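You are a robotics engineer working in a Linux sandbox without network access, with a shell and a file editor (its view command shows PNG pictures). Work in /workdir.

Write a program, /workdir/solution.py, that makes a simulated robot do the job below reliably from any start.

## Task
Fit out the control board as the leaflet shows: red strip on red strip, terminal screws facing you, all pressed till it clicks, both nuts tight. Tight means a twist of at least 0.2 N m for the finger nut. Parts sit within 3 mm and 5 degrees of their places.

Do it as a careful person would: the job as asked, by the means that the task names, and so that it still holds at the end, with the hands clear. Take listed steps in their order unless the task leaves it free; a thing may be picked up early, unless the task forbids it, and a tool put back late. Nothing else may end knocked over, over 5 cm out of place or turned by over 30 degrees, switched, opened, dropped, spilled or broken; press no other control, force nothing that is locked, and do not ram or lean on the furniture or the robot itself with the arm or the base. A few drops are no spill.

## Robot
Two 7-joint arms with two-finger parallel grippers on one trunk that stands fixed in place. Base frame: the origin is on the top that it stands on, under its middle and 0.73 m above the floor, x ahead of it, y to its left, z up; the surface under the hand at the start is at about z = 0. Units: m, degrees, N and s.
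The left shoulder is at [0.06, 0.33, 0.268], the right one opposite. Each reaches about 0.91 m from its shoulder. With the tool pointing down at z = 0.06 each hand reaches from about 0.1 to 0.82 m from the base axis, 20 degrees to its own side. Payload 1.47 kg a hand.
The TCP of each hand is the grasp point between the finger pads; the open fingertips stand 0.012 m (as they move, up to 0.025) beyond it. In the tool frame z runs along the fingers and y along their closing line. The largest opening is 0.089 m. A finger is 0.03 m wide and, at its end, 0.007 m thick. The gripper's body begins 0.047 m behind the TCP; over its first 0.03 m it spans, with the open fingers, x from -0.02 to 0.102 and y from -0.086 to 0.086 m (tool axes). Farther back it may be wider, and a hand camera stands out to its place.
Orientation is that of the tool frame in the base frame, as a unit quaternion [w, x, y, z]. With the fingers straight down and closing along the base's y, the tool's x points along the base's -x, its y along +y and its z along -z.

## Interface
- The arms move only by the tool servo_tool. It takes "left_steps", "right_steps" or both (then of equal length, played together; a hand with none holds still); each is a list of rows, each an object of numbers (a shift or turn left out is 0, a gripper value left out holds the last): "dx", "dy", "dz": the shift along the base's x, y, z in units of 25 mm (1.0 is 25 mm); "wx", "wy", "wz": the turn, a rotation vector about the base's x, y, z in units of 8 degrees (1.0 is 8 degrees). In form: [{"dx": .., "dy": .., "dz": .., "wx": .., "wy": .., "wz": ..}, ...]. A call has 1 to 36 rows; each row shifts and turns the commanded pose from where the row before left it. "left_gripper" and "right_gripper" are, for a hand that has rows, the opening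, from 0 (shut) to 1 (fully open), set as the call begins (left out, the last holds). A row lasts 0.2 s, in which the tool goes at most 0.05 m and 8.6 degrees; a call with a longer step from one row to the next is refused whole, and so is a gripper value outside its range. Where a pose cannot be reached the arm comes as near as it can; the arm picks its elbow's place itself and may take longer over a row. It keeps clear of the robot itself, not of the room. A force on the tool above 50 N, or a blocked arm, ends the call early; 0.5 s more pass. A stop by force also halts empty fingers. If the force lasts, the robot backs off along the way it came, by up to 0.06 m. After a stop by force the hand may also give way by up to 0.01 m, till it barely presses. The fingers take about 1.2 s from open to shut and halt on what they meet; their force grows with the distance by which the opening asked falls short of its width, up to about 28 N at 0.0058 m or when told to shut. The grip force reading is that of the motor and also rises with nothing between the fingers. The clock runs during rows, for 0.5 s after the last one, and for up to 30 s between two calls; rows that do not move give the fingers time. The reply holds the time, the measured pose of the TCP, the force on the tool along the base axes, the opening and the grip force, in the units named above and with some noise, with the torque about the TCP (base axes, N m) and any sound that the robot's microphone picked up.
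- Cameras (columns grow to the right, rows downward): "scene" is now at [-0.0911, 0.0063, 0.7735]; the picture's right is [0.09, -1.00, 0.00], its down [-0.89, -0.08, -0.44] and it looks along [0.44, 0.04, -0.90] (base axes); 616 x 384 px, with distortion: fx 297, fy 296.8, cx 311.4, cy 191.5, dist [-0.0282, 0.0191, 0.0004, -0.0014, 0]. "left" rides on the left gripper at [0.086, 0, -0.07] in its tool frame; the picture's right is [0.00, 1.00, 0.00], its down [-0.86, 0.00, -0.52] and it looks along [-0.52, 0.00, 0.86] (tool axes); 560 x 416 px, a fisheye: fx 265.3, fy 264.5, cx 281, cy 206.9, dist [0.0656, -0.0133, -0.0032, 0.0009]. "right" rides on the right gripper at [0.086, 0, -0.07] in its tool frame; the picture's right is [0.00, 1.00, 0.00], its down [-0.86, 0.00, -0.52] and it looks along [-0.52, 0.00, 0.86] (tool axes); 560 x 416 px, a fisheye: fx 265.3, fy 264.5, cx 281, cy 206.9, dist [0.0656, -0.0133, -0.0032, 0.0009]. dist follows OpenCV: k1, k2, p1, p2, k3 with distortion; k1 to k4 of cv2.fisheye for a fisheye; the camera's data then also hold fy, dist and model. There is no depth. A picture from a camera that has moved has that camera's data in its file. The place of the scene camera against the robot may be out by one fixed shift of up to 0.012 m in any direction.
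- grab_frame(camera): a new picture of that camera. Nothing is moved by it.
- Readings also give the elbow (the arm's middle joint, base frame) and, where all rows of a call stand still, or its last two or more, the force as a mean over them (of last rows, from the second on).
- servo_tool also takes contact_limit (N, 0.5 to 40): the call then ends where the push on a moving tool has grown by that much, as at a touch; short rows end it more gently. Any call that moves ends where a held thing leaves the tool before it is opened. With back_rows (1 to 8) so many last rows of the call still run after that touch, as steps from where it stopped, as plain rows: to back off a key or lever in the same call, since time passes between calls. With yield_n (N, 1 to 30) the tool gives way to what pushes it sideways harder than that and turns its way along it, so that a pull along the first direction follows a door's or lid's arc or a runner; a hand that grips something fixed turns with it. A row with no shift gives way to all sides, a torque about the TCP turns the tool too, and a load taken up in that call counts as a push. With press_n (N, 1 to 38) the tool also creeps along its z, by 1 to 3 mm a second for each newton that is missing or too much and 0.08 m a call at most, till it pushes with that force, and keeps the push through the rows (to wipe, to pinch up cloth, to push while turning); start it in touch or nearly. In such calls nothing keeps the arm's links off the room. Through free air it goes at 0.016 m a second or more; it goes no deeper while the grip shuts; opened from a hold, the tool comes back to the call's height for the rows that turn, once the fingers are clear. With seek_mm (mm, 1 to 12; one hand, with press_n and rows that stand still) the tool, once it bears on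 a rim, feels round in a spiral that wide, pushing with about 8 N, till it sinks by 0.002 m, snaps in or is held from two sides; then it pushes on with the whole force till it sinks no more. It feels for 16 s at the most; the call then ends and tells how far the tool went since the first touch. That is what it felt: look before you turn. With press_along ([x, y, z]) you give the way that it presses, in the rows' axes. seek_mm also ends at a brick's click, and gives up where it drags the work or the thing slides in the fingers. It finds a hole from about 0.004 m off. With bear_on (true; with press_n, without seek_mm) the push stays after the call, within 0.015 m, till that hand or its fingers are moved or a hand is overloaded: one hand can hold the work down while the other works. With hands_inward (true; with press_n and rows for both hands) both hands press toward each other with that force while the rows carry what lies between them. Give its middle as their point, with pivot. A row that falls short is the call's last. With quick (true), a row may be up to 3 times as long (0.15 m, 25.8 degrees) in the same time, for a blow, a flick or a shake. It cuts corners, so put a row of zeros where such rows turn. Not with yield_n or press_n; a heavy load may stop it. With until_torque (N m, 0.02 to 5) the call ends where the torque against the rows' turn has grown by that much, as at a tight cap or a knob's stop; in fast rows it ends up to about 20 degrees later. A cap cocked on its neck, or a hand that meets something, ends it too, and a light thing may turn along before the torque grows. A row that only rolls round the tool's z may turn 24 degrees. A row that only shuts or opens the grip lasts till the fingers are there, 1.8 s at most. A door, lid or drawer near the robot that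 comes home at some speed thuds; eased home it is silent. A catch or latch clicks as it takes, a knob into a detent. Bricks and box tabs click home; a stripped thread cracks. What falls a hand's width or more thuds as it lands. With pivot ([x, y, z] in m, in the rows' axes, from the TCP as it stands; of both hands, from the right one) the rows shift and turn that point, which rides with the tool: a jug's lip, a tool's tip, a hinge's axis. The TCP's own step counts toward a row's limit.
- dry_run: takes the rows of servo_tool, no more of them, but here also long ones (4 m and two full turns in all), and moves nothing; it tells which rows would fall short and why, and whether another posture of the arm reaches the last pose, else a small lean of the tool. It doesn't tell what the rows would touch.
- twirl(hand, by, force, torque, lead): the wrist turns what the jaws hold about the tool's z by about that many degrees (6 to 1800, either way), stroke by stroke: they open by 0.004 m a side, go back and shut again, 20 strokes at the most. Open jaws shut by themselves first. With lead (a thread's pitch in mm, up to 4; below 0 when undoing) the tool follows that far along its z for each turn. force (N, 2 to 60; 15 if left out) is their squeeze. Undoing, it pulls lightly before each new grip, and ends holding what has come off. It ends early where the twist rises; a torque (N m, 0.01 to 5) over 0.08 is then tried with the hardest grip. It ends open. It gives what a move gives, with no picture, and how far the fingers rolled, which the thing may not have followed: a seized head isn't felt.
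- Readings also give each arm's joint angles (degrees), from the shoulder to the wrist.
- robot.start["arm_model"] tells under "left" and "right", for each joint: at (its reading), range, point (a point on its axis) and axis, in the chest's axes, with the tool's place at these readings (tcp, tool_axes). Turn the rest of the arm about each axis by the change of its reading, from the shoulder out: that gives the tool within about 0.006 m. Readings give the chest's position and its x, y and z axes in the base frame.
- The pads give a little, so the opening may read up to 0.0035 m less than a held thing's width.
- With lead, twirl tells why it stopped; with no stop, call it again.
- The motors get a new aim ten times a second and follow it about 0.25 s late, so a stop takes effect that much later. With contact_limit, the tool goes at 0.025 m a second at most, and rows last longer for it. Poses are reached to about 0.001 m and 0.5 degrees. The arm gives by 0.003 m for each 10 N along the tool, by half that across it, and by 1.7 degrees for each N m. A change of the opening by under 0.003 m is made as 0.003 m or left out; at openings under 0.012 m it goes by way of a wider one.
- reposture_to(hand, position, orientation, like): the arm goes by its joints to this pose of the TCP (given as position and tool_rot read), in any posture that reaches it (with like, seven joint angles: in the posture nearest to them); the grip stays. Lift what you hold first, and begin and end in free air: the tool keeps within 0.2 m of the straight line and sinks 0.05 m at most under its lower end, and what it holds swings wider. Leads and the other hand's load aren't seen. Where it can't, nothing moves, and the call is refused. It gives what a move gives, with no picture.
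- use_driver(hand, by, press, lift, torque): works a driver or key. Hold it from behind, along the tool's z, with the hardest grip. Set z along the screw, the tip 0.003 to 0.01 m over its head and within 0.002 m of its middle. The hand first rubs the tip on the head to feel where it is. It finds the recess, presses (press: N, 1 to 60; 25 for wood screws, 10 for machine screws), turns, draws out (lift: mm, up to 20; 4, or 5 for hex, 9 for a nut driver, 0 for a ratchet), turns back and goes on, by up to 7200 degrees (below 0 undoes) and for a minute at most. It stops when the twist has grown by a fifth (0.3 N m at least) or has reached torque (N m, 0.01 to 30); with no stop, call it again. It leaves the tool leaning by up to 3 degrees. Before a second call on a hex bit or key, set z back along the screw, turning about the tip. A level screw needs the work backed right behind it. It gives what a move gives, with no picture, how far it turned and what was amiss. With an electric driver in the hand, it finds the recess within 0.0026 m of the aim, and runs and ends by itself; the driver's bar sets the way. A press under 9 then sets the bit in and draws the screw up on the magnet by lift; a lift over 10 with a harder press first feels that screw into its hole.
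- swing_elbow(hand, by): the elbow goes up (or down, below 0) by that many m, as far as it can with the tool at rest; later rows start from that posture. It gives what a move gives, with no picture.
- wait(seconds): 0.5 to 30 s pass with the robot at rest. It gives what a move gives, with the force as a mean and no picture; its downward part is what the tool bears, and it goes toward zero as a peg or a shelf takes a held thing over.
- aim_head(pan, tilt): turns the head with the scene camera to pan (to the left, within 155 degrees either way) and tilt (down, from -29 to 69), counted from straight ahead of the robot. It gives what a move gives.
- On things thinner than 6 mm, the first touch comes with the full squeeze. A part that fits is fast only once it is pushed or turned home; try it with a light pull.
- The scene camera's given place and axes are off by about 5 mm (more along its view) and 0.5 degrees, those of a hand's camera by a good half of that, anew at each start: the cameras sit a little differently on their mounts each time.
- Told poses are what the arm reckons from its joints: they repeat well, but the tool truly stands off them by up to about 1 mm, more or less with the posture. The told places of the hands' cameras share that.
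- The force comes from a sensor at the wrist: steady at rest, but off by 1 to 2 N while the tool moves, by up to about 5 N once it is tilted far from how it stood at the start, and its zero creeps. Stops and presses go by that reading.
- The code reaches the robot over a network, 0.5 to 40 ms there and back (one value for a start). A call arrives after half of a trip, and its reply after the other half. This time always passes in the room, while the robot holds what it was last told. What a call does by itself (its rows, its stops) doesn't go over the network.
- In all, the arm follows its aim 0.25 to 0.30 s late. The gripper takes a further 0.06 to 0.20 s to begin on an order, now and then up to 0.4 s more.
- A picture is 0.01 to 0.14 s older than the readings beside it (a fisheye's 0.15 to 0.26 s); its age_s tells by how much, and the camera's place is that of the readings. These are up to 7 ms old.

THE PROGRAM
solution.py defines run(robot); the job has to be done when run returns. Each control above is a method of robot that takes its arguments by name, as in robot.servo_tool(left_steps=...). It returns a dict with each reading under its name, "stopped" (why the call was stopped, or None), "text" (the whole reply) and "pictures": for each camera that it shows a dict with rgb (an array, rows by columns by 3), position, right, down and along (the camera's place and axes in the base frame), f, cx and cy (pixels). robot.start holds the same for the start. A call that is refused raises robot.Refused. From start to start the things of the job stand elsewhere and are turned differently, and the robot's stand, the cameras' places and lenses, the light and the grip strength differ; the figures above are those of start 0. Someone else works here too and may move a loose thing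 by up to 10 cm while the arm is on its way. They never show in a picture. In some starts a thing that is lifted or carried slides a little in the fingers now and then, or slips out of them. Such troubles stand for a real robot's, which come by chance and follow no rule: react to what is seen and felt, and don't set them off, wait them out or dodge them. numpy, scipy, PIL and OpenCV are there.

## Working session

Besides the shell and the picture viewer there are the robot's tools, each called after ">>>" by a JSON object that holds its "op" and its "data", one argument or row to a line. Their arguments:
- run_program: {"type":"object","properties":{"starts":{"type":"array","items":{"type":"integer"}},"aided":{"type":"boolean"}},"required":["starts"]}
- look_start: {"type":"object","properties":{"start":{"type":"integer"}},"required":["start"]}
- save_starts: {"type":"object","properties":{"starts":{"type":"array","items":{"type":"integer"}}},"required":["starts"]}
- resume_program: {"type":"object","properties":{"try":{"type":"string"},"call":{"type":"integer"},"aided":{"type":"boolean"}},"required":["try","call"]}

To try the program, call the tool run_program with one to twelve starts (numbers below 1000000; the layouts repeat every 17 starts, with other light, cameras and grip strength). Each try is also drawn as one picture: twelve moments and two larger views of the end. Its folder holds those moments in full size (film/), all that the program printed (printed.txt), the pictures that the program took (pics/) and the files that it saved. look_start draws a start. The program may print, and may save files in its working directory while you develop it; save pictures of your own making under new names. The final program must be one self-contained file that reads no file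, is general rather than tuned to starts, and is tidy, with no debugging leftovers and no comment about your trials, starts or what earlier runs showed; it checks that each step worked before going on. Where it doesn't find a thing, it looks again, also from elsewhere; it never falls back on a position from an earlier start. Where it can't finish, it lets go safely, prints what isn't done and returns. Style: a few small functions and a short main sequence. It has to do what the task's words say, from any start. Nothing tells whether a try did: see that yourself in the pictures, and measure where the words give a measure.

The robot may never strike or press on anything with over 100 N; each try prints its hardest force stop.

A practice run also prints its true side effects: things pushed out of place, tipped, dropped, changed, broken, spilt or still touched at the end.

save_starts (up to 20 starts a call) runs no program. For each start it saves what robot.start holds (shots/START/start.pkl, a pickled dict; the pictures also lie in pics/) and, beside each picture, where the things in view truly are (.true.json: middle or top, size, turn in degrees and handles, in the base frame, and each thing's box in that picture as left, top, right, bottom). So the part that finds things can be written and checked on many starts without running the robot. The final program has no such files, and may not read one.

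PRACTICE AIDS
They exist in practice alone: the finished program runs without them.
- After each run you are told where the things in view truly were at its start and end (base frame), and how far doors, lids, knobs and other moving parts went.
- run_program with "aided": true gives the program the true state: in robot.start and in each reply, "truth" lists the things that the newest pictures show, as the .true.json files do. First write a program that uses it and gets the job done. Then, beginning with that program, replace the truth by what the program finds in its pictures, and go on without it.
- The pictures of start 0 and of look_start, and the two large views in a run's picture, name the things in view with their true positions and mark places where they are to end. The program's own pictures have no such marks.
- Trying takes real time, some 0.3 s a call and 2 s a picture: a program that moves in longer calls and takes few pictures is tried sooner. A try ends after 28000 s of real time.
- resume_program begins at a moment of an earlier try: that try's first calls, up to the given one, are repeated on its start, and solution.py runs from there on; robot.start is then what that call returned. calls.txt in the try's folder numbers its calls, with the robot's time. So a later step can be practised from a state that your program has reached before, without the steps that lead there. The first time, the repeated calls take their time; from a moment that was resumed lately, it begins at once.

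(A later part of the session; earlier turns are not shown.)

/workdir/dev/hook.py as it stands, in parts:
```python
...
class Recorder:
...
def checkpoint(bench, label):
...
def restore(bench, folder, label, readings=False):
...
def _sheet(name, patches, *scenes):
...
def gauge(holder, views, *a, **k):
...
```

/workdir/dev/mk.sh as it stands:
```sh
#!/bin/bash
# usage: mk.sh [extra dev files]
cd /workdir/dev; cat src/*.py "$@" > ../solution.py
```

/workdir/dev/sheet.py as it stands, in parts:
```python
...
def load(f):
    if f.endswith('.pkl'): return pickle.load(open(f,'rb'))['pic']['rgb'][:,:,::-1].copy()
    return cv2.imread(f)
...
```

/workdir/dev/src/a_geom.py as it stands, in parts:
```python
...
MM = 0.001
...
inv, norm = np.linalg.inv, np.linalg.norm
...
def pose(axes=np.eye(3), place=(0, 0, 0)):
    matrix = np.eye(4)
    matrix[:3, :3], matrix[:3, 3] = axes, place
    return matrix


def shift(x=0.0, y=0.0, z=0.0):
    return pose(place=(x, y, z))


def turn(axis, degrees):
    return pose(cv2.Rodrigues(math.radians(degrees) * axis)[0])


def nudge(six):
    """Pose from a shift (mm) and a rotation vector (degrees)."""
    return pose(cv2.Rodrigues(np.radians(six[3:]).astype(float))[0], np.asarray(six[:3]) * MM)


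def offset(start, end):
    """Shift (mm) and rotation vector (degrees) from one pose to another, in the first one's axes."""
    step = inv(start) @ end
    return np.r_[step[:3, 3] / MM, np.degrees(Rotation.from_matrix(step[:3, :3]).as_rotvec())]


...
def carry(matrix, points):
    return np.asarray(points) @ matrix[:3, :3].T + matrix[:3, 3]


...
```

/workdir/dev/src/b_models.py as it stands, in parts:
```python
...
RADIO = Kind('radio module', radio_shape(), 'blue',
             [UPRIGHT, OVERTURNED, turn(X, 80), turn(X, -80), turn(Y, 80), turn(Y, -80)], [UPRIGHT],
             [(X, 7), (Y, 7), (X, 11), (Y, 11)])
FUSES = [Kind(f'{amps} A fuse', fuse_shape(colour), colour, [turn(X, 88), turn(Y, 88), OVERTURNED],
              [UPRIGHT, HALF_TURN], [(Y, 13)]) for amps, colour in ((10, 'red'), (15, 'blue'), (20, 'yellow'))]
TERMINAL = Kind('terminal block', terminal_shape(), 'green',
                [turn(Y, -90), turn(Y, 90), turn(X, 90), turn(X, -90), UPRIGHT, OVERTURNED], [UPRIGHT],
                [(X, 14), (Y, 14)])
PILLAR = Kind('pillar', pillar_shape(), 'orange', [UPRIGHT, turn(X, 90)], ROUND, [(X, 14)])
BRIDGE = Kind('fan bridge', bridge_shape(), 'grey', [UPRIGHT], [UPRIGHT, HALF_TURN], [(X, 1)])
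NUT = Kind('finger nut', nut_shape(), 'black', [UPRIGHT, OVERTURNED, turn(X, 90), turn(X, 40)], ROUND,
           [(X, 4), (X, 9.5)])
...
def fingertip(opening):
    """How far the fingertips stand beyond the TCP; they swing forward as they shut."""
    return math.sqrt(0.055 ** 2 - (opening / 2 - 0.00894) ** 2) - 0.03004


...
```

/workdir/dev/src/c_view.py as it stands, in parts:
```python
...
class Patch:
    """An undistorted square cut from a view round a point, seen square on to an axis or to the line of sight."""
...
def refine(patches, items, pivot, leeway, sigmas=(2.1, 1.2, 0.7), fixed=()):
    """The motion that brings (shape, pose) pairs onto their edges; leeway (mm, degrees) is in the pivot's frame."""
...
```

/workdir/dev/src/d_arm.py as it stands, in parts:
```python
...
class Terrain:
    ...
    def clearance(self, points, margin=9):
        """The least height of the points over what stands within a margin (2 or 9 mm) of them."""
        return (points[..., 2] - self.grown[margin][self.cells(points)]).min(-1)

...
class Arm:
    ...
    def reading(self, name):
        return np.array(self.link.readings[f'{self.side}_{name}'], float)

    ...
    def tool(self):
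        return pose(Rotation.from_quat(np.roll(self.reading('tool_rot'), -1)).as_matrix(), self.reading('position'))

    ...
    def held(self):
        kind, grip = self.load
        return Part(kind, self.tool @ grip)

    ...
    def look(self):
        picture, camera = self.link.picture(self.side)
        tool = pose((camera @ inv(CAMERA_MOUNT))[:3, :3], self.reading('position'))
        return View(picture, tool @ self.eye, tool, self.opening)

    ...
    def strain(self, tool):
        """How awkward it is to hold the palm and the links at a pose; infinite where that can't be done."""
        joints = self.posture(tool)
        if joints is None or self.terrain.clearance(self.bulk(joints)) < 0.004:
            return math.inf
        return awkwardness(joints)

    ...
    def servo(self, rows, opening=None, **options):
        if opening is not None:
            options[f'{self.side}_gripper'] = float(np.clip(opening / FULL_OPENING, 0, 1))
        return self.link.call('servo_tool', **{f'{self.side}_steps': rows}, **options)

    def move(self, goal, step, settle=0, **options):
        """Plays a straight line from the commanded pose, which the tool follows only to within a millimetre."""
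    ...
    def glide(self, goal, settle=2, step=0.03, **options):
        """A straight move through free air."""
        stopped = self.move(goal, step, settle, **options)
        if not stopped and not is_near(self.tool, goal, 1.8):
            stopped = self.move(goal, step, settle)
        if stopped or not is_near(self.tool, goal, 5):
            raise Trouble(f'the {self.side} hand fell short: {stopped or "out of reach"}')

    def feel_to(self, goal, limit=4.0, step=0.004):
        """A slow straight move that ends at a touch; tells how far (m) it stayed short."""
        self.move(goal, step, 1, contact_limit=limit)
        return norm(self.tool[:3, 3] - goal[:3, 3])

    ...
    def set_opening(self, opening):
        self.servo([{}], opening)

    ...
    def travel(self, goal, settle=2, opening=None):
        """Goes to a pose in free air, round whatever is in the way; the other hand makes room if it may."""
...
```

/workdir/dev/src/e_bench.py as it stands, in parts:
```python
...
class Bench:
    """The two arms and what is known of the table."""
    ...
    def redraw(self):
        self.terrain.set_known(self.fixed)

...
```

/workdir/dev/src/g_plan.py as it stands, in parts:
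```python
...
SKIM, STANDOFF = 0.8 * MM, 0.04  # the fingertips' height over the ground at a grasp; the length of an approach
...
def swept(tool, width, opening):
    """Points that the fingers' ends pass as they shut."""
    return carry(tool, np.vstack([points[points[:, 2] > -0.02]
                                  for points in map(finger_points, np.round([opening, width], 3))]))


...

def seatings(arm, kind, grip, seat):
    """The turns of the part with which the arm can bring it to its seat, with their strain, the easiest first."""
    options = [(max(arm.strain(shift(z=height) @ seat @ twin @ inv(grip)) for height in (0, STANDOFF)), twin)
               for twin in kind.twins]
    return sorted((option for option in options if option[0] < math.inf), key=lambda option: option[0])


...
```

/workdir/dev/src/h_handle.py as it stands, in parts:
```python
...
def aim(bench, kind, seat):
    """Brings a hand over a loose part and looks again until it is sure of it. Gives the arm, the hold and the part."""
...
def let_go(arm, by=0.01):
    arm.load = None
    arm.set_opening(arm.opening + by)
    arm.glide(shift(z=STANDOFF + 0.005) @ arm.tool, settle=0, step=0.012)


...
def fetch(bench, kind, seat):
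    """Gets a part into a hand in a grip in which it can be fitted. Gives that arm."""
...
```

View /workdir/runs/011_start0/film.png

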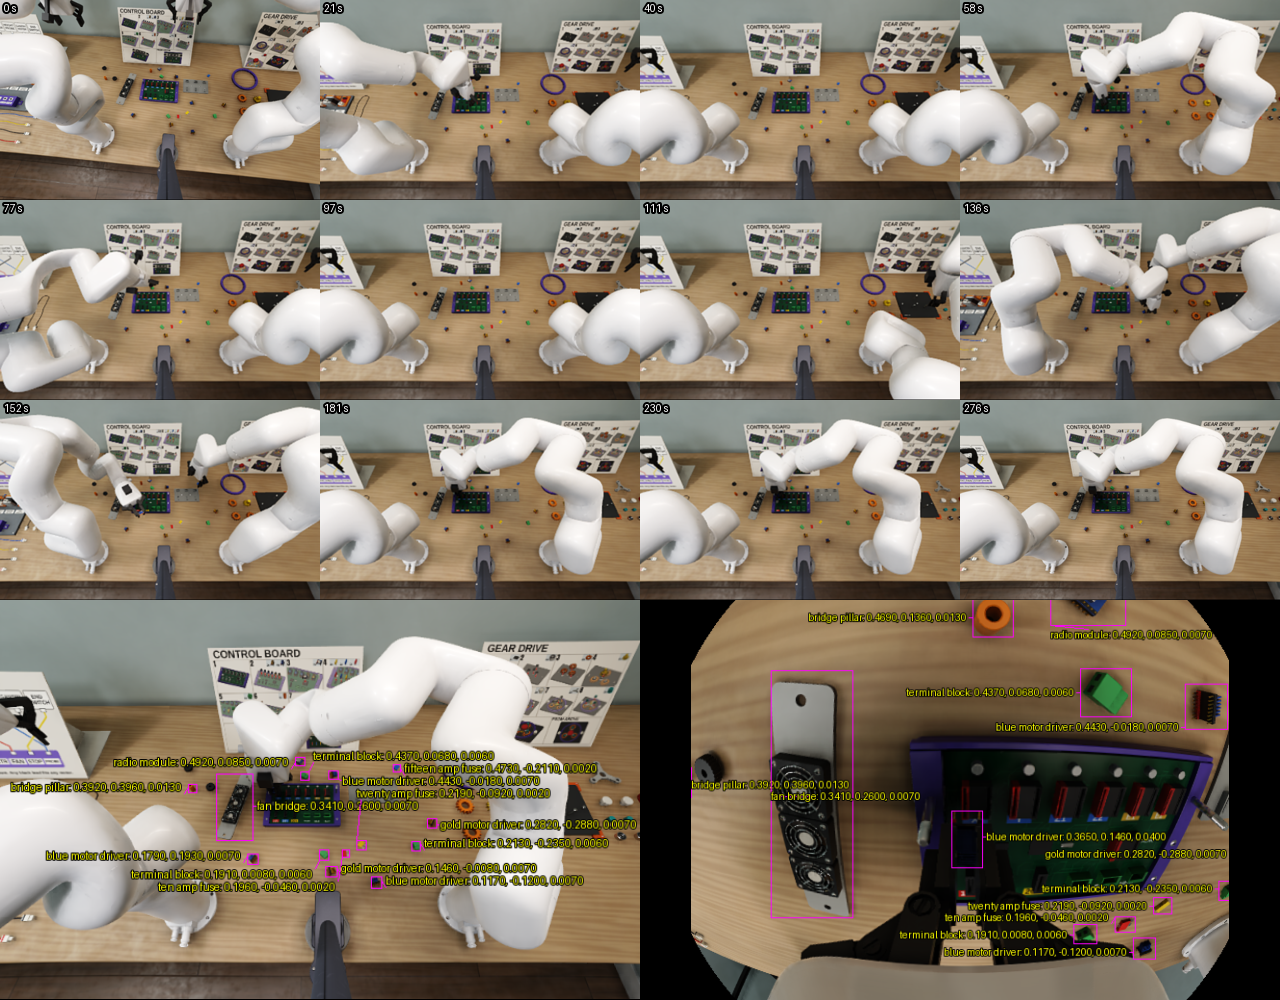

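```bash
cd /workdir/dev; cat > x3.py <<'E'
def extra(r):
    return [l for l in r['text'].split('\n') if not l.startswith(('left', 'right', 'chest', 'head', 'time_s'))]
def scan(bench, arm, seat, top, offs, deep=4.5):
    kind, grip = arm.load
    for off in offs:
        goal = seat @ nudge(np.array([off[0], off[1], 0, 0, 0, off[2]], float)) @ inv(grip)
        arm.glide(shift(z=(top + 1.5) * MM) @ goal, step=0.005); before = offset(seat, arm.held.pose).round(1)
        low = shift(z=(top - deep) * MM) @ goal
        arm.move(low, 0.0015, 3); arm.aim = low
        now = offset(seat, arm.held.pose)
        print('   ', 'IN ' if now[2] < top - 2 else '-- ', before[[0, 1, 5]], '->', now[:3].round(1), arm.reading('mean force').round(1), extra(arm.link.readings), flush=True)
        arm.glide(shift(z=(top + 2) * MM) @ goal, settle=0, step=0.003)
def home(bench, arm, seat, top):
    kind, grip = arm.load
    for off in ((0, 0), (1, 0), (-1, 0), (0, 1), (0, -1)):
        goal = seat @ shift(off[0] * MM, off[1] * MM) @ inv(grip)
        arm.glide(shift(z=(top + 1.5) * MM) @ goal, step=0.005)
        low = shift(z=(top - 5) * MM) @ goal; arm.move(low, 0.0015, 3); arm.aim = low
        if offset(seat, arm.held.pose)[2] < top - 2: break
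    for k in range(12):
        low = shift(z=-0.002) @ low; arm.move(low, 0.001, 3); arm.aim = low; f = arm.reading('mean force'); r = arm.link.readings
        print('    push', offset(seat, arm.held.pose).round(1), f.round(1), round(arm.opening / MM, 1), extra(r), [k for k in r if 'sound' in k], flush=True)
        if f[2] > 30: break
    arm.glide(pose(arm.aim[:3, :3], arm.tool[:3, 3]), step=0.004); print('    relaxed', offset(seat, arm.held.pose).round(1), arm.reading('mean force').round(1))
    let_go(arm); arm.look()
OFFS = [(x, 0, 0) for x in (0, .7, -.7, 1.3, -1.3, 2, -2)] + [(0, y, 0) for y in (.7, -.7, 1.3, -1.3, 2, -2)] + [(0, 0, 3), (0, 0, -6)]
def run(robot):
    robot = Recorder(robot); bench = Bench(robot)
    restore(bench, '/workdir/runs/010_start0', 'drv')
    arm = bench.arms[1]; kind, grip = arm.load; grip = shift(-1.3 * MM) @ grip; arm.load = kind, grip
    socket = shift(.034, .07, .0123); seat = bench.board @ socket
    scan(bench, arm, seat, 6.1, OFFS); home(bench, arm, seat, 6.1); bench.fitted.append((kind.shape, socket)); bench.redraw()
    for label, kind, place, top in (('fuse', FUSES[2], (-36, 20, 12.4), 6.5), ('term', TERMINAL, (-40, -42, 10.5), 7.9), ('radio', RADIO, (-6, -42, 12.3), 6.1)):
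        socket = shift(*np.array(place) * MM)
        arm = fetch(bench, kind, bench.board @ socket)
        grip = arm.load[1]
        socket = socket @ seatings(arm, kind, grip, bench.board @ socket)[0][1]
        arm.glide(arm.tool @ shift(z=-0.02), settle=0)
        arm.travel(shift(z=0.03) @ bench.board @ socket @ inv(grip), settle=3)
        view = arm.look()
        motion = refine([Patch(view, carry(bench.board, socket[:3, 3]), 0.06)], bench.assembly, bench.board @ socket, (3, 3, 0, 0, 0, 2), fixed=[arm.held.item])[0]
        print('board', offset(bench.board @ socket, motion @ bench.board @ socket)); bench.board = motion @ bench.board
        keep = arm.load; gauge(arm, [view], (2, 0.01, 0.3, 0.01, 1, 0.01)); arm.load = keep
        checkpoint(bench, label)
        seat = bench.board @ socket
        scan(bench, arm, seat, top, OFFS); home(bench, arm, seat, top); bench.fitted.append((kind.shape, socket)); bench.redraw()
E
./mk.sh hook.py x3.py
```

```text
(no output)
```

>>> {"op": "resume_program", "data": {
  "try": "010_start0",
  "call": 111
}}

```text
start 0: the program ran to its end; ended at 711 s after 340 calls; force stops 0; side effects: none; picture: runs/012_start0/film.png
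truly, at the start (base frame, m): bridge pillar middle [0.392, 0.396, 0.013], turned 100.0 degrees; bridge pillar middle [0.469, 0.136, 0.013], turned -34.0 degrees; fan bridge middle [0.341, 0.26, 0.007], turned -12.0 degrees; blue motor driver middle [0.179, 0.193, 0.007], turned 58.0 degrees; blue motor driver middle [0.443, -0.018, 0.007], turned -76.0 degrees; blue motor driver middle [0.117, -0.12, 0.007], turned 14.0 degrees; blue motor driver middle [0.28, -0.115, 0.007], turned 111.0 degrees; gold motor driver middle [0.282, -0.288, 0.007], turned 57.0 degrees; gold motor driver middle [0.146, -0.008, 0.007], turned -76.0 degrees; radio module middle [0.492, 0.085, 0.007], turned 147.0 degrees; ten amp fuse middle [0.196, -0.046, 0.002], turned -86.0 degrees; fifteen amp fuse middle [0.473, -0.211, 0.002], turned 52.0 degrees; twenty amp fuse middle [0.219, -0.092, 0.002], turned -130.0 degrees; terminal block middle [0.437, 0.068, 0.006], turned 151.0 degrees; terminal block middle [0.213, -0.235, 0.006], turned 102.0 degrees; terminal block middle [0.191, 0.008, 0.006], turned 132.0 degrees
truly, at the end (base frame, m): bridge pillar middle [0.392, 0.396, 0.013], turned 100.0 degrees; bridge pillar middle [0.469, 0.136, 0.013], turned -34.0 degrees; fan bridge middle [0.341, 0.26, 0.007], turned -12.0 degrees; blue motor driver middle [0.179, 0.193, 0.007], turned 58.0 degrees; blue motor driver middle [0.443, -0.018, 0.007], turned -76.0 degrees; blue motor driver middle [0.117, -0.12, 0.007], turned 14.0 degrees; blue motor driver middle [0.374, 0.14, 0.024], turned -90.0 degrees; gold motor driver middle [0.282, -0.288, 0.007], turned 57.0 degrees; gold motor driver middle [0.146, -0.008, 0.007], turned -76.0 degrees; radio module middle [0.334, 0.028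, 0.019], turned -90.0 degrees; ten amp fuse middle [0.196, -0.046, 0.002], turned -86.0 degrees; fifteen amp fuse middle [0.473, -0.211, 0.002], turned 52.0 degrees; twenty amp fuse middle [0.305, 0.09, 0.021], turned -90.0 degrees; terminal block middle [0.3, 0.028, 0.021], turned -90.0 degrees; terminal block middle [0.213, -0.235, 0.006], turned 102.0 degrees; terminal block middle [0.191, 0.008, 0.006], turned 132.0 degrees
4 -0.2  6.9] [-2.8  3.7  9.9] []
    --  [-0.  -0.2 -5.9] -> [ 0.  -0.1  6.7] [-2.6  4.  10.1] []
    push [ 0.1  0.4  0.8  0.4  0.1 -0. ] [0.3 3.3 1.4] 12.6 [] []
    push [ 0.2  0.4  0.7  0.4  0.1 -0. ] [-0.9  4.8  5.8] 12.6 [] []
    push [ 0.4  0.3  0.6  0.5 -0.  -0. ] [-2.3  6.8 10.9] 12.6 [] []
    push [ 0.2  0.9 -0.7  0.3 -0.   0.1] [-2.2  8.4 14.7] 12.6 ['heard: snap'] []
    push [ 0.3  0.9 -0.7  0.2  0.1 -0. ] [-4.7  9.5 19. ] 12.6 [] []
    push [ 0.2  0.9 -0.7  0.2  0.2 -0. ] [-6.1 11.5 24.2] 12.6 [] []
    push [ 0.2  1.  -0.8  0.3 -0.  -0. ] [-5.6 13.3 28.4] 12.6 [] []
    push [ 0.2  0.8 -1.3  0.2  0.1 -0. ] [-7.  14.4 32.6] 12.6 [] []
    relaxed [ 0.1  0.7 -1.3 -0.  -0.  -0. ] [-0.4  2.   3. ]
   take 247 radio module [493.  86.   7.] left move pitch 40
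   take 265 radio module [ 279. -105.    7.] left fit pitch 0
board [ 0.3   -0.225  0.     0.     0.    -0.009]
   gauge 273 left [ -1.   -0.   -0.2   0.  -14.3   0. ]
[radio] call 273 t=606 real=533 cpu=30
    --  [-0.5 -0.2  0.1] -> [ 0.2 -0.   4.7] [-2.   3.1  8.7] []
    --  [0.1 0.1 0.1] -> [ 0.4 -0.   5. ] [-2.9  3.3  9.8] []
    --  [-0.4 -0.1  0.1] -> [-0.  -0.   4.8] [-0.5  2.7  8.2] []
    --  [1.4 0.1 0.1] -> [ 1.3 -0.1  5.8] [-3.1  3.5  9.8] []
    --  [-1.   0.   0.1] -> [-0.7 -0.   5.1] [-0.4  2.6  6.4] []
    --  [1.6 0.1 0.1] -> [ 1.9 -0.3  5.9] [-3.3  1.7  9.1] []
    --  [-2.1  0.2  0.1] -> [-2.1  0.   6.3] [-2.6  3.6  9.7] []
    --  [0.6 0.8 0.1] -> [ 0.6 -0.1  5.1] [-0.2 -0.7  6.2] []
    --  [-0.6 -1.   0.1] -> [ 0.1 -0.2  4.9] [-1.5  4.3  7.6] []
    --  [0.4 1.4 0.1] -> [0.4 0.3 5.2] [ 0.1 -0.9  5. ] []
    --  [-0.2 -1.1  0.1] -> [ 0.5 -0.1  5.2] [-1.2  4.2  6.8] []
    --  [-0.2  1.7  0.1] -> [0.2 2.1 6.3] [-2.8  3.8  9.8] []
    --  [-0.3 -2.   0.1] -> [ 0.2 -2.5  5.6] [-2.2  2.2  8.4] []
    --  [0.2 0.1 2.9] -> [ 0.6 -0.2  5.6] [-1.5  2.5  6.4] []
    --  [ 0.1 -0.2 -5.9] -> [ 0.6 -0.3  6.2] [-0.3  2.9  6.5] []
    push [ 0.8 -0.   5.4  0.3 -0.2 -0. ] [-4.   5.8 16.3] 20.4 [] []
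    push [ 0.5 -0.1  4.8  0.4  0.  -0.2] [-7.   7.4 21.3] 20.4 [] []
    push [ 0.5 -0.1  4.5  0.4 -0.1 -0.2] [-7.9  8.2 24.2] 20.4 [] []
    push [ 0.4 -0.1 -0.6  0.5  0.2  0.1] [-5.6  6.8 17. ] 20.4 ['heard: snap'] []
    push [ 0.3 -0.1 -0.7  0.5  0.4  0.1] [-7.1  8.7 22. ] 20.4 [] []
    push [ 0.4 -0.1 -1.   0.5  0.4  0.1] [-8.4 10.2 26.6] 20.4 [] []
    push [ 0.5 -0.1 -1.   0.5  0.4  0.1] [-10.   12.3  32. ] 20.4 [] []
    relaxed [ 0.4 -0.  -0.9  0.3  0.1  0.1] [-1.6  0.3  2.2]
```

```bash
cd /workdir/runs/012_start0; head -108 printed.txt | sed 's/\[\]//g; s/  */ /g'
```

```text
 -- [ 0. -0.7 -0.2] -> [ 0.5 -0.1 7.3] [-0.5 -2. 8.3] 
 -- [-0.3 -0.8 -0. ] -> [1.4 0.3 6.5] [-1. -1.6 8.5] 
 IN [-1.1 -0.9 -0. ] -> [-0.1 0.6 2.2] [1.9 2.3 0.4] 
 -- [ 1. -1.1 -0. ] -> [0.9 0.1 6.4] [-1.6 -1. 6.8] 
 IN [-1.7 -1.1 -0. ] -> [-0.3 0.5 2.7] [2.2 2.3 1.2] 
 -- [ 1.9 -0.7 -0.2] -> [2.2 0.1 6.6] [-1. -1.8 7.8] 
 -- [-2.5 -0.6 -0. ] -> [-2.3 -0. 6.9] [-1.8 -2. 8.7] 
 IN [-0.2 0.4 -0. ] -> [-0.5 0.5 2.3] [0.6 0.6 0.1] 
 -- [-0.5 -2. -0.2] -> [-0. -1.8 6.4] [-2.1 -3.8 7.8] 
 IN [ 0. 0.2 -0. ] -> [-0.1 0.3 2.8] [0.3 0.6 0. ] 
 -- [-0.6 -2.3 -0.2] -> [-0.2 -1.6 6.4] [-2. -3.4 8.1] 
 IN [-0.2 1. -0. ] -> [0.2 0.8 2. ] [-0. -1.6 0.3] 
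 -- [-0.3 -2.4 -0. ] -> [ 0.2 -2. 6.4] [-2.8 -4.6 10.1] 
 -- [ 0.1 -0.2 2.7] -> [0.3 0.7 6.1] [-2.2 -2.1 9. ] 
 -- [-0.1 0. -6.2] -> [0.1 0.4 6.3] [-2.2 -2.3 8.7] 
 push [ 0.3 0.3 2. -0.1 0.2 -0.4] [-1.1 -0.4 6.6] 10.0 
 push [ 0.3 0.4 2. 0.1 0.2 -0.3] [-2. -0.6 9.6] 10.0 
 push [ 0.3 0.6 1.9 0.1 0.2 -0.3] [-3.2 -2.2 13.2] 10.0 
 push [ 0.3 0.8 1.8 0.1 0.2 -0.4] [-4.5 -4.2 16.9] 10.0 
 push [ 0.4 0.9 1.7 -0.1 0.2 -0.4] [-5.7 -6.1 20.5] 10.0 
 push [ 0.3 0.6 0.6 0.1 0.2 -0.4] [-6.6 -7.4 22.8] 10.0 ['heard: snap'] 
 push [ 0.3 0.7 0.5 0.1 0.2 -0.4] [-7.9 -9.2 26.5] 10.0 
 push [ 0.4 0.7 -0.3 0.1 0.2 -0.4] [ -8.8 -10.8 29.2] 10.0 
 push [ 0.7 0.8 -0.9 0.1 -0. -0.4] [ -8.3 -11.6 31. ] 10.0 
 relaxed [ 0.6 0.6 -1. -0.1 0.1 -0.3] [-0.3 0.9 2.9]
 take 68 20 A fuse [219. -92. 2.] left pass pitch 0
 gauge 80 left [-0.1 -0. -0.6 -1.4 3.2 -0.7]
 gauge 87 right [-0.5 -0. 0.3 -0. -0.7 -0. ]
board [ 0.542 -0.666 0. 0. 0. -0.106]
 gauge 91 right [ -1.3 -0. 0. -0. -15.2 -0. ]
[fuse] call 91 t=322 real=191 cpu=9
 -- [0.1 0.4 0.3] -> [-0.4 0.4 4.7] [-0.7 -2. 4.9] 
 -- [0.7 0.4 0.3] -> [0.5 0.3 4.6] [-0.6 -1.7 4.8] 
 -- [-0.7 0.3 0.3] -> [-1.2 0.3 4.6] [-0.6 -1.6 4.8] 
 -- [1.1 0.3 0.3] -> [0.5 0.5 4.8] [-0.6 -2. 5. ] 
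 -- [-1.3 0.4 0.3] -> [-1.4 0.2 5. ] [-1.1 -1.5 4.5] 
 -- [1.7 0.3 0.3] -> [1.4 0.1 4.9] [-0.4 -1.8 4.9] 
 -- [-2.3 -0.1 0.3] -> [-3. -0.8 5.5] [-1. -0.8 5.4] 
 -- [-0.6 0.9 0.3] -> [-1. 0.6 5.2] [ 0.6 -1.1 3.5] 
 -- [-0.9 -0.4 -0.1] -> [-0.8 -0.1 4.9] [-0.2 -3.2 4.4] 
 -- [-0.1 0.8 -0.1] -> [-0.6 0.5 4.8] [-0. 0.7 3.8] 
 -- [ 0.1 -1.3 0.3] -> [-0.8 -2.7 5.4] [-1. -2. 7.6] 
 IN [-0.1 1.5 0.3] -> [-0.5 0.4 4.3] [-0.6 -0. 4.3] 
 -- [ 0.4 -2.2 0.4] -> [-0.1 -3. 5.1] [-0.5 -1.8 6. ] 
 IN [0.1 0. 2.9] -> [-0.2 -0.1 4.2] [-0.4 -2. 4.4] 
 IN [-0.7 -0. -5.7] -> [ 0.1 -0.1 4.3] [-0.6 -1.7 4.6] 
 push [-0.6 -0. 3.7 0.1 -0.3 -0.1] [-1.6 -3.3 8.1] 5.2 
 push [-0.6 -1. 3.4 0.1 -0.3 0. ] [-2.8 -4.5 12.3] 5.2 
 push [-0.4 -1.7 3.2 0. -0.3 0. ] [-3.7 -4.7 15.6] 5.2 
 push [-0.1 -2.4 1.3 -0.2 -0.3 0. ] [-4.5 -4.7 17. ] 5.2 
 push [-0.1 -2.4 1.2 -0.1 -0.2 0. ] [-5. -5.9 19.5] 5.2 
 push [-0.4 -1.4 -2.5 -0.1 -0.2 0. ] [-4.2 -6.2 18. ] 5.2 ['heard: snap'] 
 push [-0.3 -1.4 -2.5 0. -0.3 0. ] [-5.9 -9.1 23.4] 5.2 
 push [-0.4 -1.6 -2.6 0. -0.3 0. ] [ -7. -10.7 27.5] 5.2 
 push [-0.5 -1.9 -2.8 -0.1 -0.3 0. ] [ -7.6 -10.8 30.6] 5.2 
 relaxed [-0.5 -0.9 -2.6 0.1 -0.3 -0.1] [-0.9 -3.4 4.4]
 take 157 terminal block [437. 67. 6.] right pass pitch 0
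 gauge 168 right [-0.4 1.1 -0.4 -1.5 -0.6 -1. ]
 gauge 175 left [ 0.4 0. -0.3 -0. 1.5 0. ]
board [-0.48 1.296 0. 0. 0. -0.414]
 gauge 180 left [-0.2 -0. 0.1 -0. 0.2 0. ]
[term] call 180 t=456 real=350 cpu=16
 -- [ 0.3 -0.2 0.3] -> [ 0.5 -0.3 6.9] [0.2 1.4 5.8] 
 -- [ 0.8 0. -0. ] -> [1.2 0.1 6.2] [-1. 2.3 4.6] 
 IN [-0.1 0.4 -0. ] -> [0.3 0.3 4.3] [2. 1.1 1.1] 
 -- [ 1.5 0.4 -0. ] -> [ 1.6 -0. 7. ] [-2.1 2.8 7.4] 
 -- [-0.6 0.5 -0. ] -> [-0.6 -0.5 6.9] [-0.2 1.8 5.9] 
 -- [ 2.3 0. -0. ] -> [ 2.8 -0.6 7.6] [-2.2 0.9 6.5] 
 -- [-2. 0. -0.] -> [-1.5 -0.7 7.5] [-1.6 2. 7.1] 
 IN [-0.3 0.6 -0. ] -> [0.3 0.7 3.8] [ 0.6 -0. -0.2] 
 -- [-0. -0.3 -0. ] -> [ 0.1 -0.4 7. ] [-2.5 3. 7.1] 
 IN [ 0.2 1.6 -0. ] -> [0.1 0.9 5.1] [-0. -1.3 -0.2] 
 -- [ 0.2 -0.7 -0. ] -> [ 0.4 -1. 7.4] [-2.4 3.1 7.6] 
 IN [ 0.4 2.2 -0. ] -> [0.5 1. 5.8] [ 0.3 -1.8 1.4] 
 -- [-0.5 -2.2 -0. ] -> [ 0.4 -3.2 7.3] [-2.6 1.7 8.5] 
 -- [-0.4 -0. 2.9] -> [-0.4 -0.2 6.9] [-2.8 3.7 9.9] 
 -- [-0. -0.2 -5.9] -> [ 0. -0.1 6.7] [-2.6 4. 10.1] 
 push [ 0.1 0.4 0.8 0.4 0.1 -0. ] [0.3 3.3 1.4] 12.6 
 push [ 0.2 0.4 0.7 0.4 0.1 -0. ] [-0.9 4.8 5.8] 12.6 
 push [ 0.4 0.3 0.6 0.5 -0. -0. ] [-2.3 6.8 10.9] 12.6 
 push [ 0.2 0.9 -0.7 0.3 -0. 0.1] [-2.2 8.4 14.7] 12.6 ['heard: snap'] 
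 push [ 0.3 0.9 -0.7 0.2 0.1 -0. ] [-4.7 9.5 19. ] 12.6 
 push [ 0.2 0.9 -0.7 0.2 0.2 -0. ] [-6.1 11.5 24.2] 12.6 
 push [ 0.2 1. -0.8 0.3 -0. -0. ] [-5.6 13.3 28.4] 12.6 
 push [ 0.2 0.8 -1.3 0.2 0.1 -0. ] [-7. 14.4 32.6] 12.6 
 relaxed [ 0.1 0.7 -1.3 -0. -0. -0. ] [-0.4 2. 3. ]
 take 247 radio module [493. 86. 7.] left move pitch 40
 take 265 radio module [ 279. -105. 7.] left fit pitch 0
board [ 0.3 -0.225 0. 0. 0. -0.009]
 gauge 273 left [ -1. -0. -0.2 0. -14.3 0. ]
[radio] call 273 t=606 real=533 cpu=30
 -- [-0.5 -0.2 0.1] -> [ 0.2 -0. 4.7] [-2. 3.1 8.7] 
 -- [0.1 0.1 0.1] -> [ 0.4 -0. 5. ] [-2.9 3.3 9.8] 
 -- [-0.4 -0.1 0.1] -> [-0. -0. 4.8] [-0.5 2.7 8.2] 
 -- [1.4 0.1 0.1] -> [ 1.3 -0.1 5.8] [-3.1 3.5 9.8] 
 -- [-1. 0. 0.1] -> [-0.7 -0. 5.1] [-0.4 2.6 6.4] 
 -- [1.6 0.1 0.1] -> [ 1.9 -0.3 5.9] [-3.3 1.7 9.1] 
 -- [-2.1 0.2 0.1] -> [-2.1 0. 6.3] [-2.6 3.6 9.7] 
 -- [0.6 0.8 0.1] -> [ 0.6 -0.1 5.1] [-0.2 -0.7 6.2] 
 -- [-0.6 -1. 0.1] -> [ 0.1 -0.2 4.9] [-1.5 4.3 7.6] 
 -- [0.4 1.4 0.1] -> [0.4 0.3 5.2] [ 0.1 -0.9 5. ] 
 -- [-0.2 -1.1 0.1] -> [ 0.5 -0.1 5.2] [-1.2 4.2 6.8] 
 -- [-0.2 1.7 0.1] -> [0.2 2.1 6.3] [-2.8 3.8 9.8] 
 -- [-0.3 -2. 0.1] -> [ 0.2 -2.5 5.6] [-2.2 2.2 8.4] 
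 -- [0.2 0.1 2.9] -> [ 0.6 -0.2 5.6] [-1.5 2.5 6.4] 
 -- [ 0.1 -0.2 -5.9] -> [ 0.6 -0.3 6.2] [-0.3 2.9 6.5] 
 push [ 0.8 -0. 5.4 0.3 -0.2 -0. ] [-4. 5.8 16.3] 20.4 
 push [ 0.5 -0.1 4.8 0.4 0. -0.2] [-7. 7.4 21.3] 20.4 
```

```bash
cd /workdir/dev; head -3 /workdir/runs/012_start0/calls.txt; tail -2 /workdir/runs/012_start0/calls.txt; cat > x3.py <<'E'
def extra(r):
    return [l[-60:] for l in r['text'].split('\n') if not l.startswith(('left', 'right', 'chest', 'head', 'time_s'))] or ''
def show(arm, seat, tag):
    print('   ', tag, offset(seat, arm.held.pose).round(1), arm.reading('ft_force').round(1), round(arm.link.readings['time_s'], 1), extra(arm.link.readings), flush=True)
def wig(bench, arm, seat, top, offs):
    kind, grip = arm.load
    for off in offs:
        goal = seat @ nudge(np.array([off[0], off[1], 0, 0, 0, 0], float)) @ inv(grip)
        arm.glide(shift(z=(top + 4) * MM) @ goal, step=0.005); arm.glide(shift(z=(top + 1.5) * MM) @ goal, step=0.005); print(off)
        arm.servo([{}] * 6, press_n=5); show(arm, seat, 'p5')
        at = np.zeros(2)
        for r in (0.8, 1.4, 2.0):
            rows = []
            for a in [*np.arange(9) * np.pi / 4, None]:
                to = r * np.array([np.cos(a), np.sin(a)]) if a is not None else np.zeros(2); d = (to - at) / 25; at = to; rows.append(dict(dx=d[0], dy=d[1]))
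            arm.servo(rows + [{}], press_n=5); show(arm, seat, r)
        arm.aim = arm.tool; arm.move(shift(z=0.014) @ arm.tool, 0.004, 2); arm.aim = arm.tool
def run(robot):
    robot = Recorder(robot); bench = Bench(robot)
    label, place, top = LABEL
    restore(bench, '/workdir/runs/012_start0', label)
    arm = [a for a in bench.arms if a.load][0]; kind, grip = arm.load
    socket = shift(*np.array(place) * MM); socket = socket @ seatings(arm, kind, grip, bench.board @ socket)[0][1]; seat = bench.board @ socket
    wig(bench, arm, seat, top, [(0, 0), (1.5, 0), (0, -2), (-1, 2), (4, 4)])
    arm.glide(shift(z=(top + 4) * MM) @ seat @ inv(grip), step=0.005); arm.glide(shift(z=(top + 1.5) * MM) @ seat @ inv(grip), step=0.005)
    for f in (5, 8, 11, 14, 17, 20, 24, 28):
        arm.servo([{}] * 6, press_n=f, yield_n=1); show(arm, seat, f'y{f}')
    arm.aim = arm.tool; arm.set_opening(arm.opening + .01); show(arm, seat, 'open'); arm.move(shift(z=0.04) @ arm.tool, 0.01, 2); arm.look()
E
(cat x3.py; echo "LABEL=('fuse',(-36,20,12.4),6.5)") > /tmp/x.py; ./mk.sh hook.py /tmp/x.py
```

```text
1 0.9 s servo_tool
2 1.6 s servo_tool
3 5.4 s reposture_to
450 711.1 s servo_tool
451 711.1 s grab_frame
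```

>>> {"op": "resume_program", "data": {
  "try": "012_start0",
  "call": 202
}}

```text
start 0: the program ran to its end; ended at 414 s after 48 calls; force stops 0; side effects: none; picture: runs/013_start0/film.png
truly, at the start (base frame, m): bridge pillar middle [0.392, 0.396, 0.013], turned 100.0 degrees; bridge pillar middle [0.469, 0.136, 0.013], turned -34.0 degrees; fan bridge middle [0.341, 0.26, 0.007], turned -12.0 degrees; blue motor driver middle [0.179, 0.193, 0.007], turned 58.0 degrees; blue motor driver middle [0.443, -0.018, 0.007], turned -76.0 degrees; blue motor driver middle [0.117, -0.12, 0.007], turned 14.0 degrees; blue motor driver middle [0.28, -0.115, 0.007], turned 111.0 degrees; gold motor driver middle [0.282, -0.288, 0.007], turned 57.0 degrees; gold motor driver middle [0.146, -0.008, 0.007], turned -76.0 degrees; radio module middle [0.492, 0.085, 0.007], turned 147.0 degrees; ten amp fuse middle [0.196, -0.046, 0.002], turned -86.0 degrees; fifteen amp fuse middle [0.473, -0.211, 0.002], turned 52.0 degrees; twenty amp fuse middle [0.219, -0.092, 0.002], turned -130.0 degrees; terminal block middle [0.437, 0.068, 0.006], turned 151.0 degrees; terminal block middle [0.213, -0.235, 0.006], turned 102.0 degrees; terminal block middle [0.191, 0.008, 0.006], turned 132.0 degrees
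truly, at the end (base frame, m): bridge pillar middle [0.392, 0.396, 0.013], turned 100.0 degrees; bridge pillar middle [0.469, 0.136, 0.013], turned -34.0 degrees; fan bridge middle [0.341, 0.26, 0.007], turned -12.0 degrees; blue motor driver middle [0.179, 0.193, 0.007], turned 58.0 degrees; blue motor driver middle [0.443, -0.018, 0.007], turned -76.0 degrees; blue motor driver middle [0.117, -0.12, 0.007], turned 14.0 degrees; blue motor driver middle [0.374, 0.14, 0.024], turned -90.0 degrees; gold motor driver middle [0.282, -0.288, 0.007], turned 57.0 degrees; gold motor driver middle [0.146, -0.008, 0.007], turned -76.0 degrees; radio module middle [0.492, 0.085, 0.007], turned 147.0 degrees; ten amp fuse middle [0.196, -0.046, 0.002], turned -86.0 degrees; fifteen amp fuse middle [0.473, -0.211, 0.002], turned 52.0 degrees; twenty amp fuse middle [0.304, 0.09, 0.021], turned -90.0 degrees; terminal block middle [0.437, 0.068, 0.006], turned 151.0 degrees; terminal block middle [0.213, -0.235, 0.006], turned 102.0 degrees; terminal block middle [0.191, 0.008, 0.006], turned 132.0 degrees
(0, 0)
    p5 [-0.6 -0.1  4.9 -0.3 -0.3 -0.2] [-0.6 -1.7  4.5] 326.5 
    0.8 [-0.7 -0.3  4.6 -0.3 -0.3 -0.2] [-1.  -2.   4.7] 329.2 
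    1.4 [-0.7 -0.5  4.5 -0.3 -0.2 -0.2] [ 0.3 -2.   4.4] 332.0 
    2.0 [-0.8 -0.9  4.4 -0.3 -0.2 -0.2] [ 0.4 -1.8  4.5] 334.8 
(1.5, 0)
    p5 [ 1.2 -0.5  4.5  0.   0.2 -0.1] [-1.  -0.4  5.4] 340.8 
    0.8 [ 1.2 -0.5  4.4  0.   0.2 -0.1] [-0.7  0.1  3.9] 343.6 
    1.4 [ 1.1 -0.5  4.2 -0.1  0.1  0. ] [-0.5 -0.1  4.2] 346.4 
    2.0 [ 0.8 -0.6  4.  -0.2  0.3 -0.1] [0.8 0.2 3.6] 349.1 
(0, -2)
    p5 [-0.1 -1.   4.3  0.5 -0.1 -0.2] [ 0.3 -2.1  5.1] 355.2 
    0.8 [-0.1 -1.1  4.1  0.3 -0.2  0. ] [-0.9 -1.9  4.4] 357.9 
    1.4 [-0.3 -1.   3.8  0.5 -0.1 -0.1] [ 0.8 -1.4  3.9] 360.7 
    2.0 [-0.2 -1.1  3.9  0.5 -0.1 -0.1] [ 0.5 -1.5  4. ] 363.5 
(-1, 2)
    p5 [-0.9  2.   5.6 -0.1 -0.2 -0.1] [-0.8 -1.8  4.8] 369.5 
    0.8 [-1.6  1.2  5.3 -0.1 -0.1  0. ] [-0.5  0.   4.2] 372.3 
    1.4 [-1.6  1.2  5.3 -0.1 -0.1  0. ] [-0.8 -0.3  4.4] 375.1 
    2.0 [-1.   0.2  4.  -0.3  0.   0. ] [-0.1  2.   3.8] 377.8 
(4, 4)
    p5 [ 3.1  2.8  5.5 -0.1  0.2  0. ] [ 0.7 -0.1  3.8] 383.9 
    0.8 [ 3.6  2.5  5.5 -0.1  0.   0.1] [-0.4  0.1  4.5] 386.6 
    1.4 [3.8 3.2 5.5 0.1 0.  0.1] [ 0.  -1.   5.1] 389.4 
    2.0 [ 4.   4.1 -1.3  0.  -0.3  0. ] [-0.5 -1.2  3. ] 392.2 
    y5 [-0.4 -0.4  4.5 -0.2  0.5  0. ] [0.7 0.3 3.4] 398.2 
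    y8 [-0.5 -0.2  3.7 -0.3  0.5  0. ] [0.1 0.5 6.4] 400.0 
    y11 [-0.5 -0.2  3.7 -0.5  0.4  0. ] [-0.6  0.2 10. ] 401.8 
    y14 [-0.4 -0.2  3.5 -0.2  0.5  0. ] [ 0.   0.6 12.6] 403.5 
    y17 [-0.1  0.1 -1.5 -0.2  0.3 -0.1] [ 0.7  1.1 11.3] 405.3 ['heard: snap']
    y20 [-0.1 -0.  -1.7 -0.2  0.2  0. ] [-0.3  0.  20.3] 407.1 
    y24 [-0.1 -0.  -1.8 -0.3  0.4  0. ] [ 0.4 -0.3 23. ] 408.8 
    y28 [-0.2 -0.4 -2.1 -0.6  0.6  0. ] [-1.2 -0.1 27.7] 410.6 
    open [-0.1 -0.4 -2.8 -0.6  0.5  0. ] [0.1 0.1 0.1] 412.2
```

```bash
cd /workdir/dev; cat > x4.py <<'E'
def extra(r):
    return [l[-150:] for l in r['text'].split('\n') if not l.startswith(('left', 'right', 'chest', 'head', 'time_s'))] or ''
def show(arm, seat, tag):
    print('   ', tag, offset(seat, arm.held.pose).round(1), arm.reading('ft_force').round(1), arm.reading('wrist_torque'), round(arm.opening / MM, 1), round(arm.link.readings['time_s'], 1), extra(arm.link.readings), flush=True)
def scan(bench, arm, seat, top, offs, deep=3.5):
    kind, grip = arm.load
    for off in offs:
        goal = shift(off[0] * MM, off[1] * MM) @ seat @ turn(Z, off[2]) @ inv(grip)
        arm.glide(shift(z=(top + 1.5) * MM) @ goal, step=0.005); before = ((arm.held.pose - seat)[:3, 3] / MM).round(1)
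        low = shift(z=(top - deep) * MM) @ goal
        arm.move(low, 0.0015, 3); arm.aim = low
        now = (arm.held.pose - seat)[:3, 3] / MM
        print('   ', 'IN ' if now[2] < top - 2 else '-- ', before[:2], off[2], '->', now.round(1), arm.reading('mean force').round(1), arm.reading('wrist_torque'), extra(arm.link.readings), flush=True)
        arm.glide(shift(z=(top + 2) * MM) @ goal, settle=0, step=0.003)
def enter(arm, seat, top):
    kind, grip = arm.load
    for off in ((0, 0), (.8, 0), (-.8, 0), (0, .8), (0, -.8), (.8, .8), (-.8, -.8), (.8, -.8), (-.8, .8)):
        goal = shift(off[0] * MM, off[1] * MM) @ seat @ inv(grip)
        arm.glide(shift(z=(top + 1.5) * MM) @ goal, step=0.005)
        low = shift(z=(top - 3.5) * MM) @ goal; arm.move(low, 0.0015, 3); arm.aim = low
        if offset(seat, arm.held.pose)[2] < top - 2: return goal
    print('NOT IN'); return goal
def hover(bench, kind, place, top, label):
    socket = shift(*np.array(place) * MM)
    arm = fetch(bench, kind, bench.board @ socket)
    grip = arm.load[1]
    socket = socket @ seatings(arm, kind, grip, bench.board @ socket, bench.terrain)[0][1]
    arm.travel(shift(z=top * MM + 0.015) @ bench.board @ socket @ inv(grip), settle=3)
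    view = arm.look()
    motion = refine([Patch(view, carry(bench.board, socket[:3, 3]), 0.07)], bench.assembly, bench.board @ socket, (3, 3, 0, 0, 0, 2), fixed=[arm.held.item])[0]
    print(label, arm.side, round(arm.opening / MM, 1), 'board', offset(bench.board @ socket, motion @ bench.board @ socket)); bench.board = motion @ bench.board
    _sheet(f'h_{label}.jpg', [Patch(view, arm.held.middle, kind.shape.radius * 1.3 + .02, past_fingers=False)], [arm.held.item, arm.fingers] + bench.assembly)
    checkpoint(bench, label)
    return arm, socket, bench.board @ socket
OFFS = [(x, 0, 0) for x in (0, 1, -1, 2, -2)] + [(0, y, 0) for y in (1, -1, 2, -2)]
def run(robot):
    robot = Recorder(robot); bench = Bench(robot)
    restore(bench, '/workdir/runs/012_start0', 'radio')
    arm = bench.arms[0]; kind, grip = arm.load
    socket = shift(-.006, -.042, .0123); seat = bench.board @ socket
    for off in ((2, 0), (0, 2.2), (0, 0)):
        arm.glide(shift(off[0] * MM, off[1] * MM, .0075) @ seat @ inv(grip), step=.005)
        for f in (6, 16, 28):
            arm.servo([{}] * 6, press_n=f, yield_n=1); show(arm, seat, f'{off} y{f}')
        if off != (0, 0):
            arm.aim = arm.tool; arm.move(shift(z=0.02) @ arm.tool, 0.004, 2); arm.aim = arm.tool; show(arm, seat, 'up')
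    arm.servo([{}] * 6, press_n=1, yield_n=1); show(arm, seat, 'y1'); arm.aim = arm.tool
    let_go(arm, .006); bench.fitted.append((kind.shape, socket)); bench.redraw()
    for label, kind, place, top in (('pil1', PILLAR, (34, 96, 14.4), 38.2), ('pil2', PILLAR, (34, -96, 14.4), 38.2), ('bridge', BRIDGE, (34, 0, 40.4), 12.2)):
        arm, socket, seat = hover(bench, kind, place, top, label)
        if label != 'pil2': scan(bench, arm, seat, top, OFFS + ([(0, 0, .7), (0, 0, -.7)] if kind is BRIDGE else []), 3.5 if kind is PILLAR else 2.5)
        goal = enter(arm, seat, top); arm.feel_to(shift(z=0.002) @ goal, 4); show(arm, seat, 'down'); arm.feel_to(shift(z=-0.003) @ goal, 4, MM); show(arm, seat, 'down')
        let_go(arm, .006); arm.look(); bench.fitted.append((kind.shape, socket)); bench.redraw()
    arm, socket, seat = hover(bench, NUT, (34, 96, 44.2), 8.4, 'nut1')
    scan(bench, arm, seat, 8.4, OFFS)
E
python - <<'E'
def sub(f,a,b,n=1):
    s=open(f).read(); assert a in s,(f,a); open(f,'w').write(s.replace(a,b) if n==0 else s.replace(a,b,n))
f='/workdir/dev/src/g_plan.py'
sub(f,'''def seatings(arm, kind, grip, seat):
    """The turns of the part with which the arm can bring it to its seat, with their strain, the easiest first."""
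    options = [(max(arm.strain(shift(z=height) @ seat @ twin @ inv(grip)) for height in (0, STANDOFF)), twin)
               for twin in kind.twins]
''','''def seatings(arm, kind, grip, seat, terrain=None):
    """The turns of the part with which the arm can bring it to its seat, with their strain, the easiest first."""
    width = np.ptp(carry(grip, kind.points)[carry(grip, kind.points)[:, 2] < fingertip(0.02), 1])
    options = [(max(arm.strain(shift(z=height) @ seat @ twin @ inv(grip)) for height in (0, STANDOFF)), twin)
               for twin in kind.twins
               if kind is not PILLAR or arm.terrain.clearance(swept(seat @ twin @ inv(grip), width, width + 0.006), 2) > 0]
''')
E
./mk.sh hook.py x4.py
```

```text
(no output)
```

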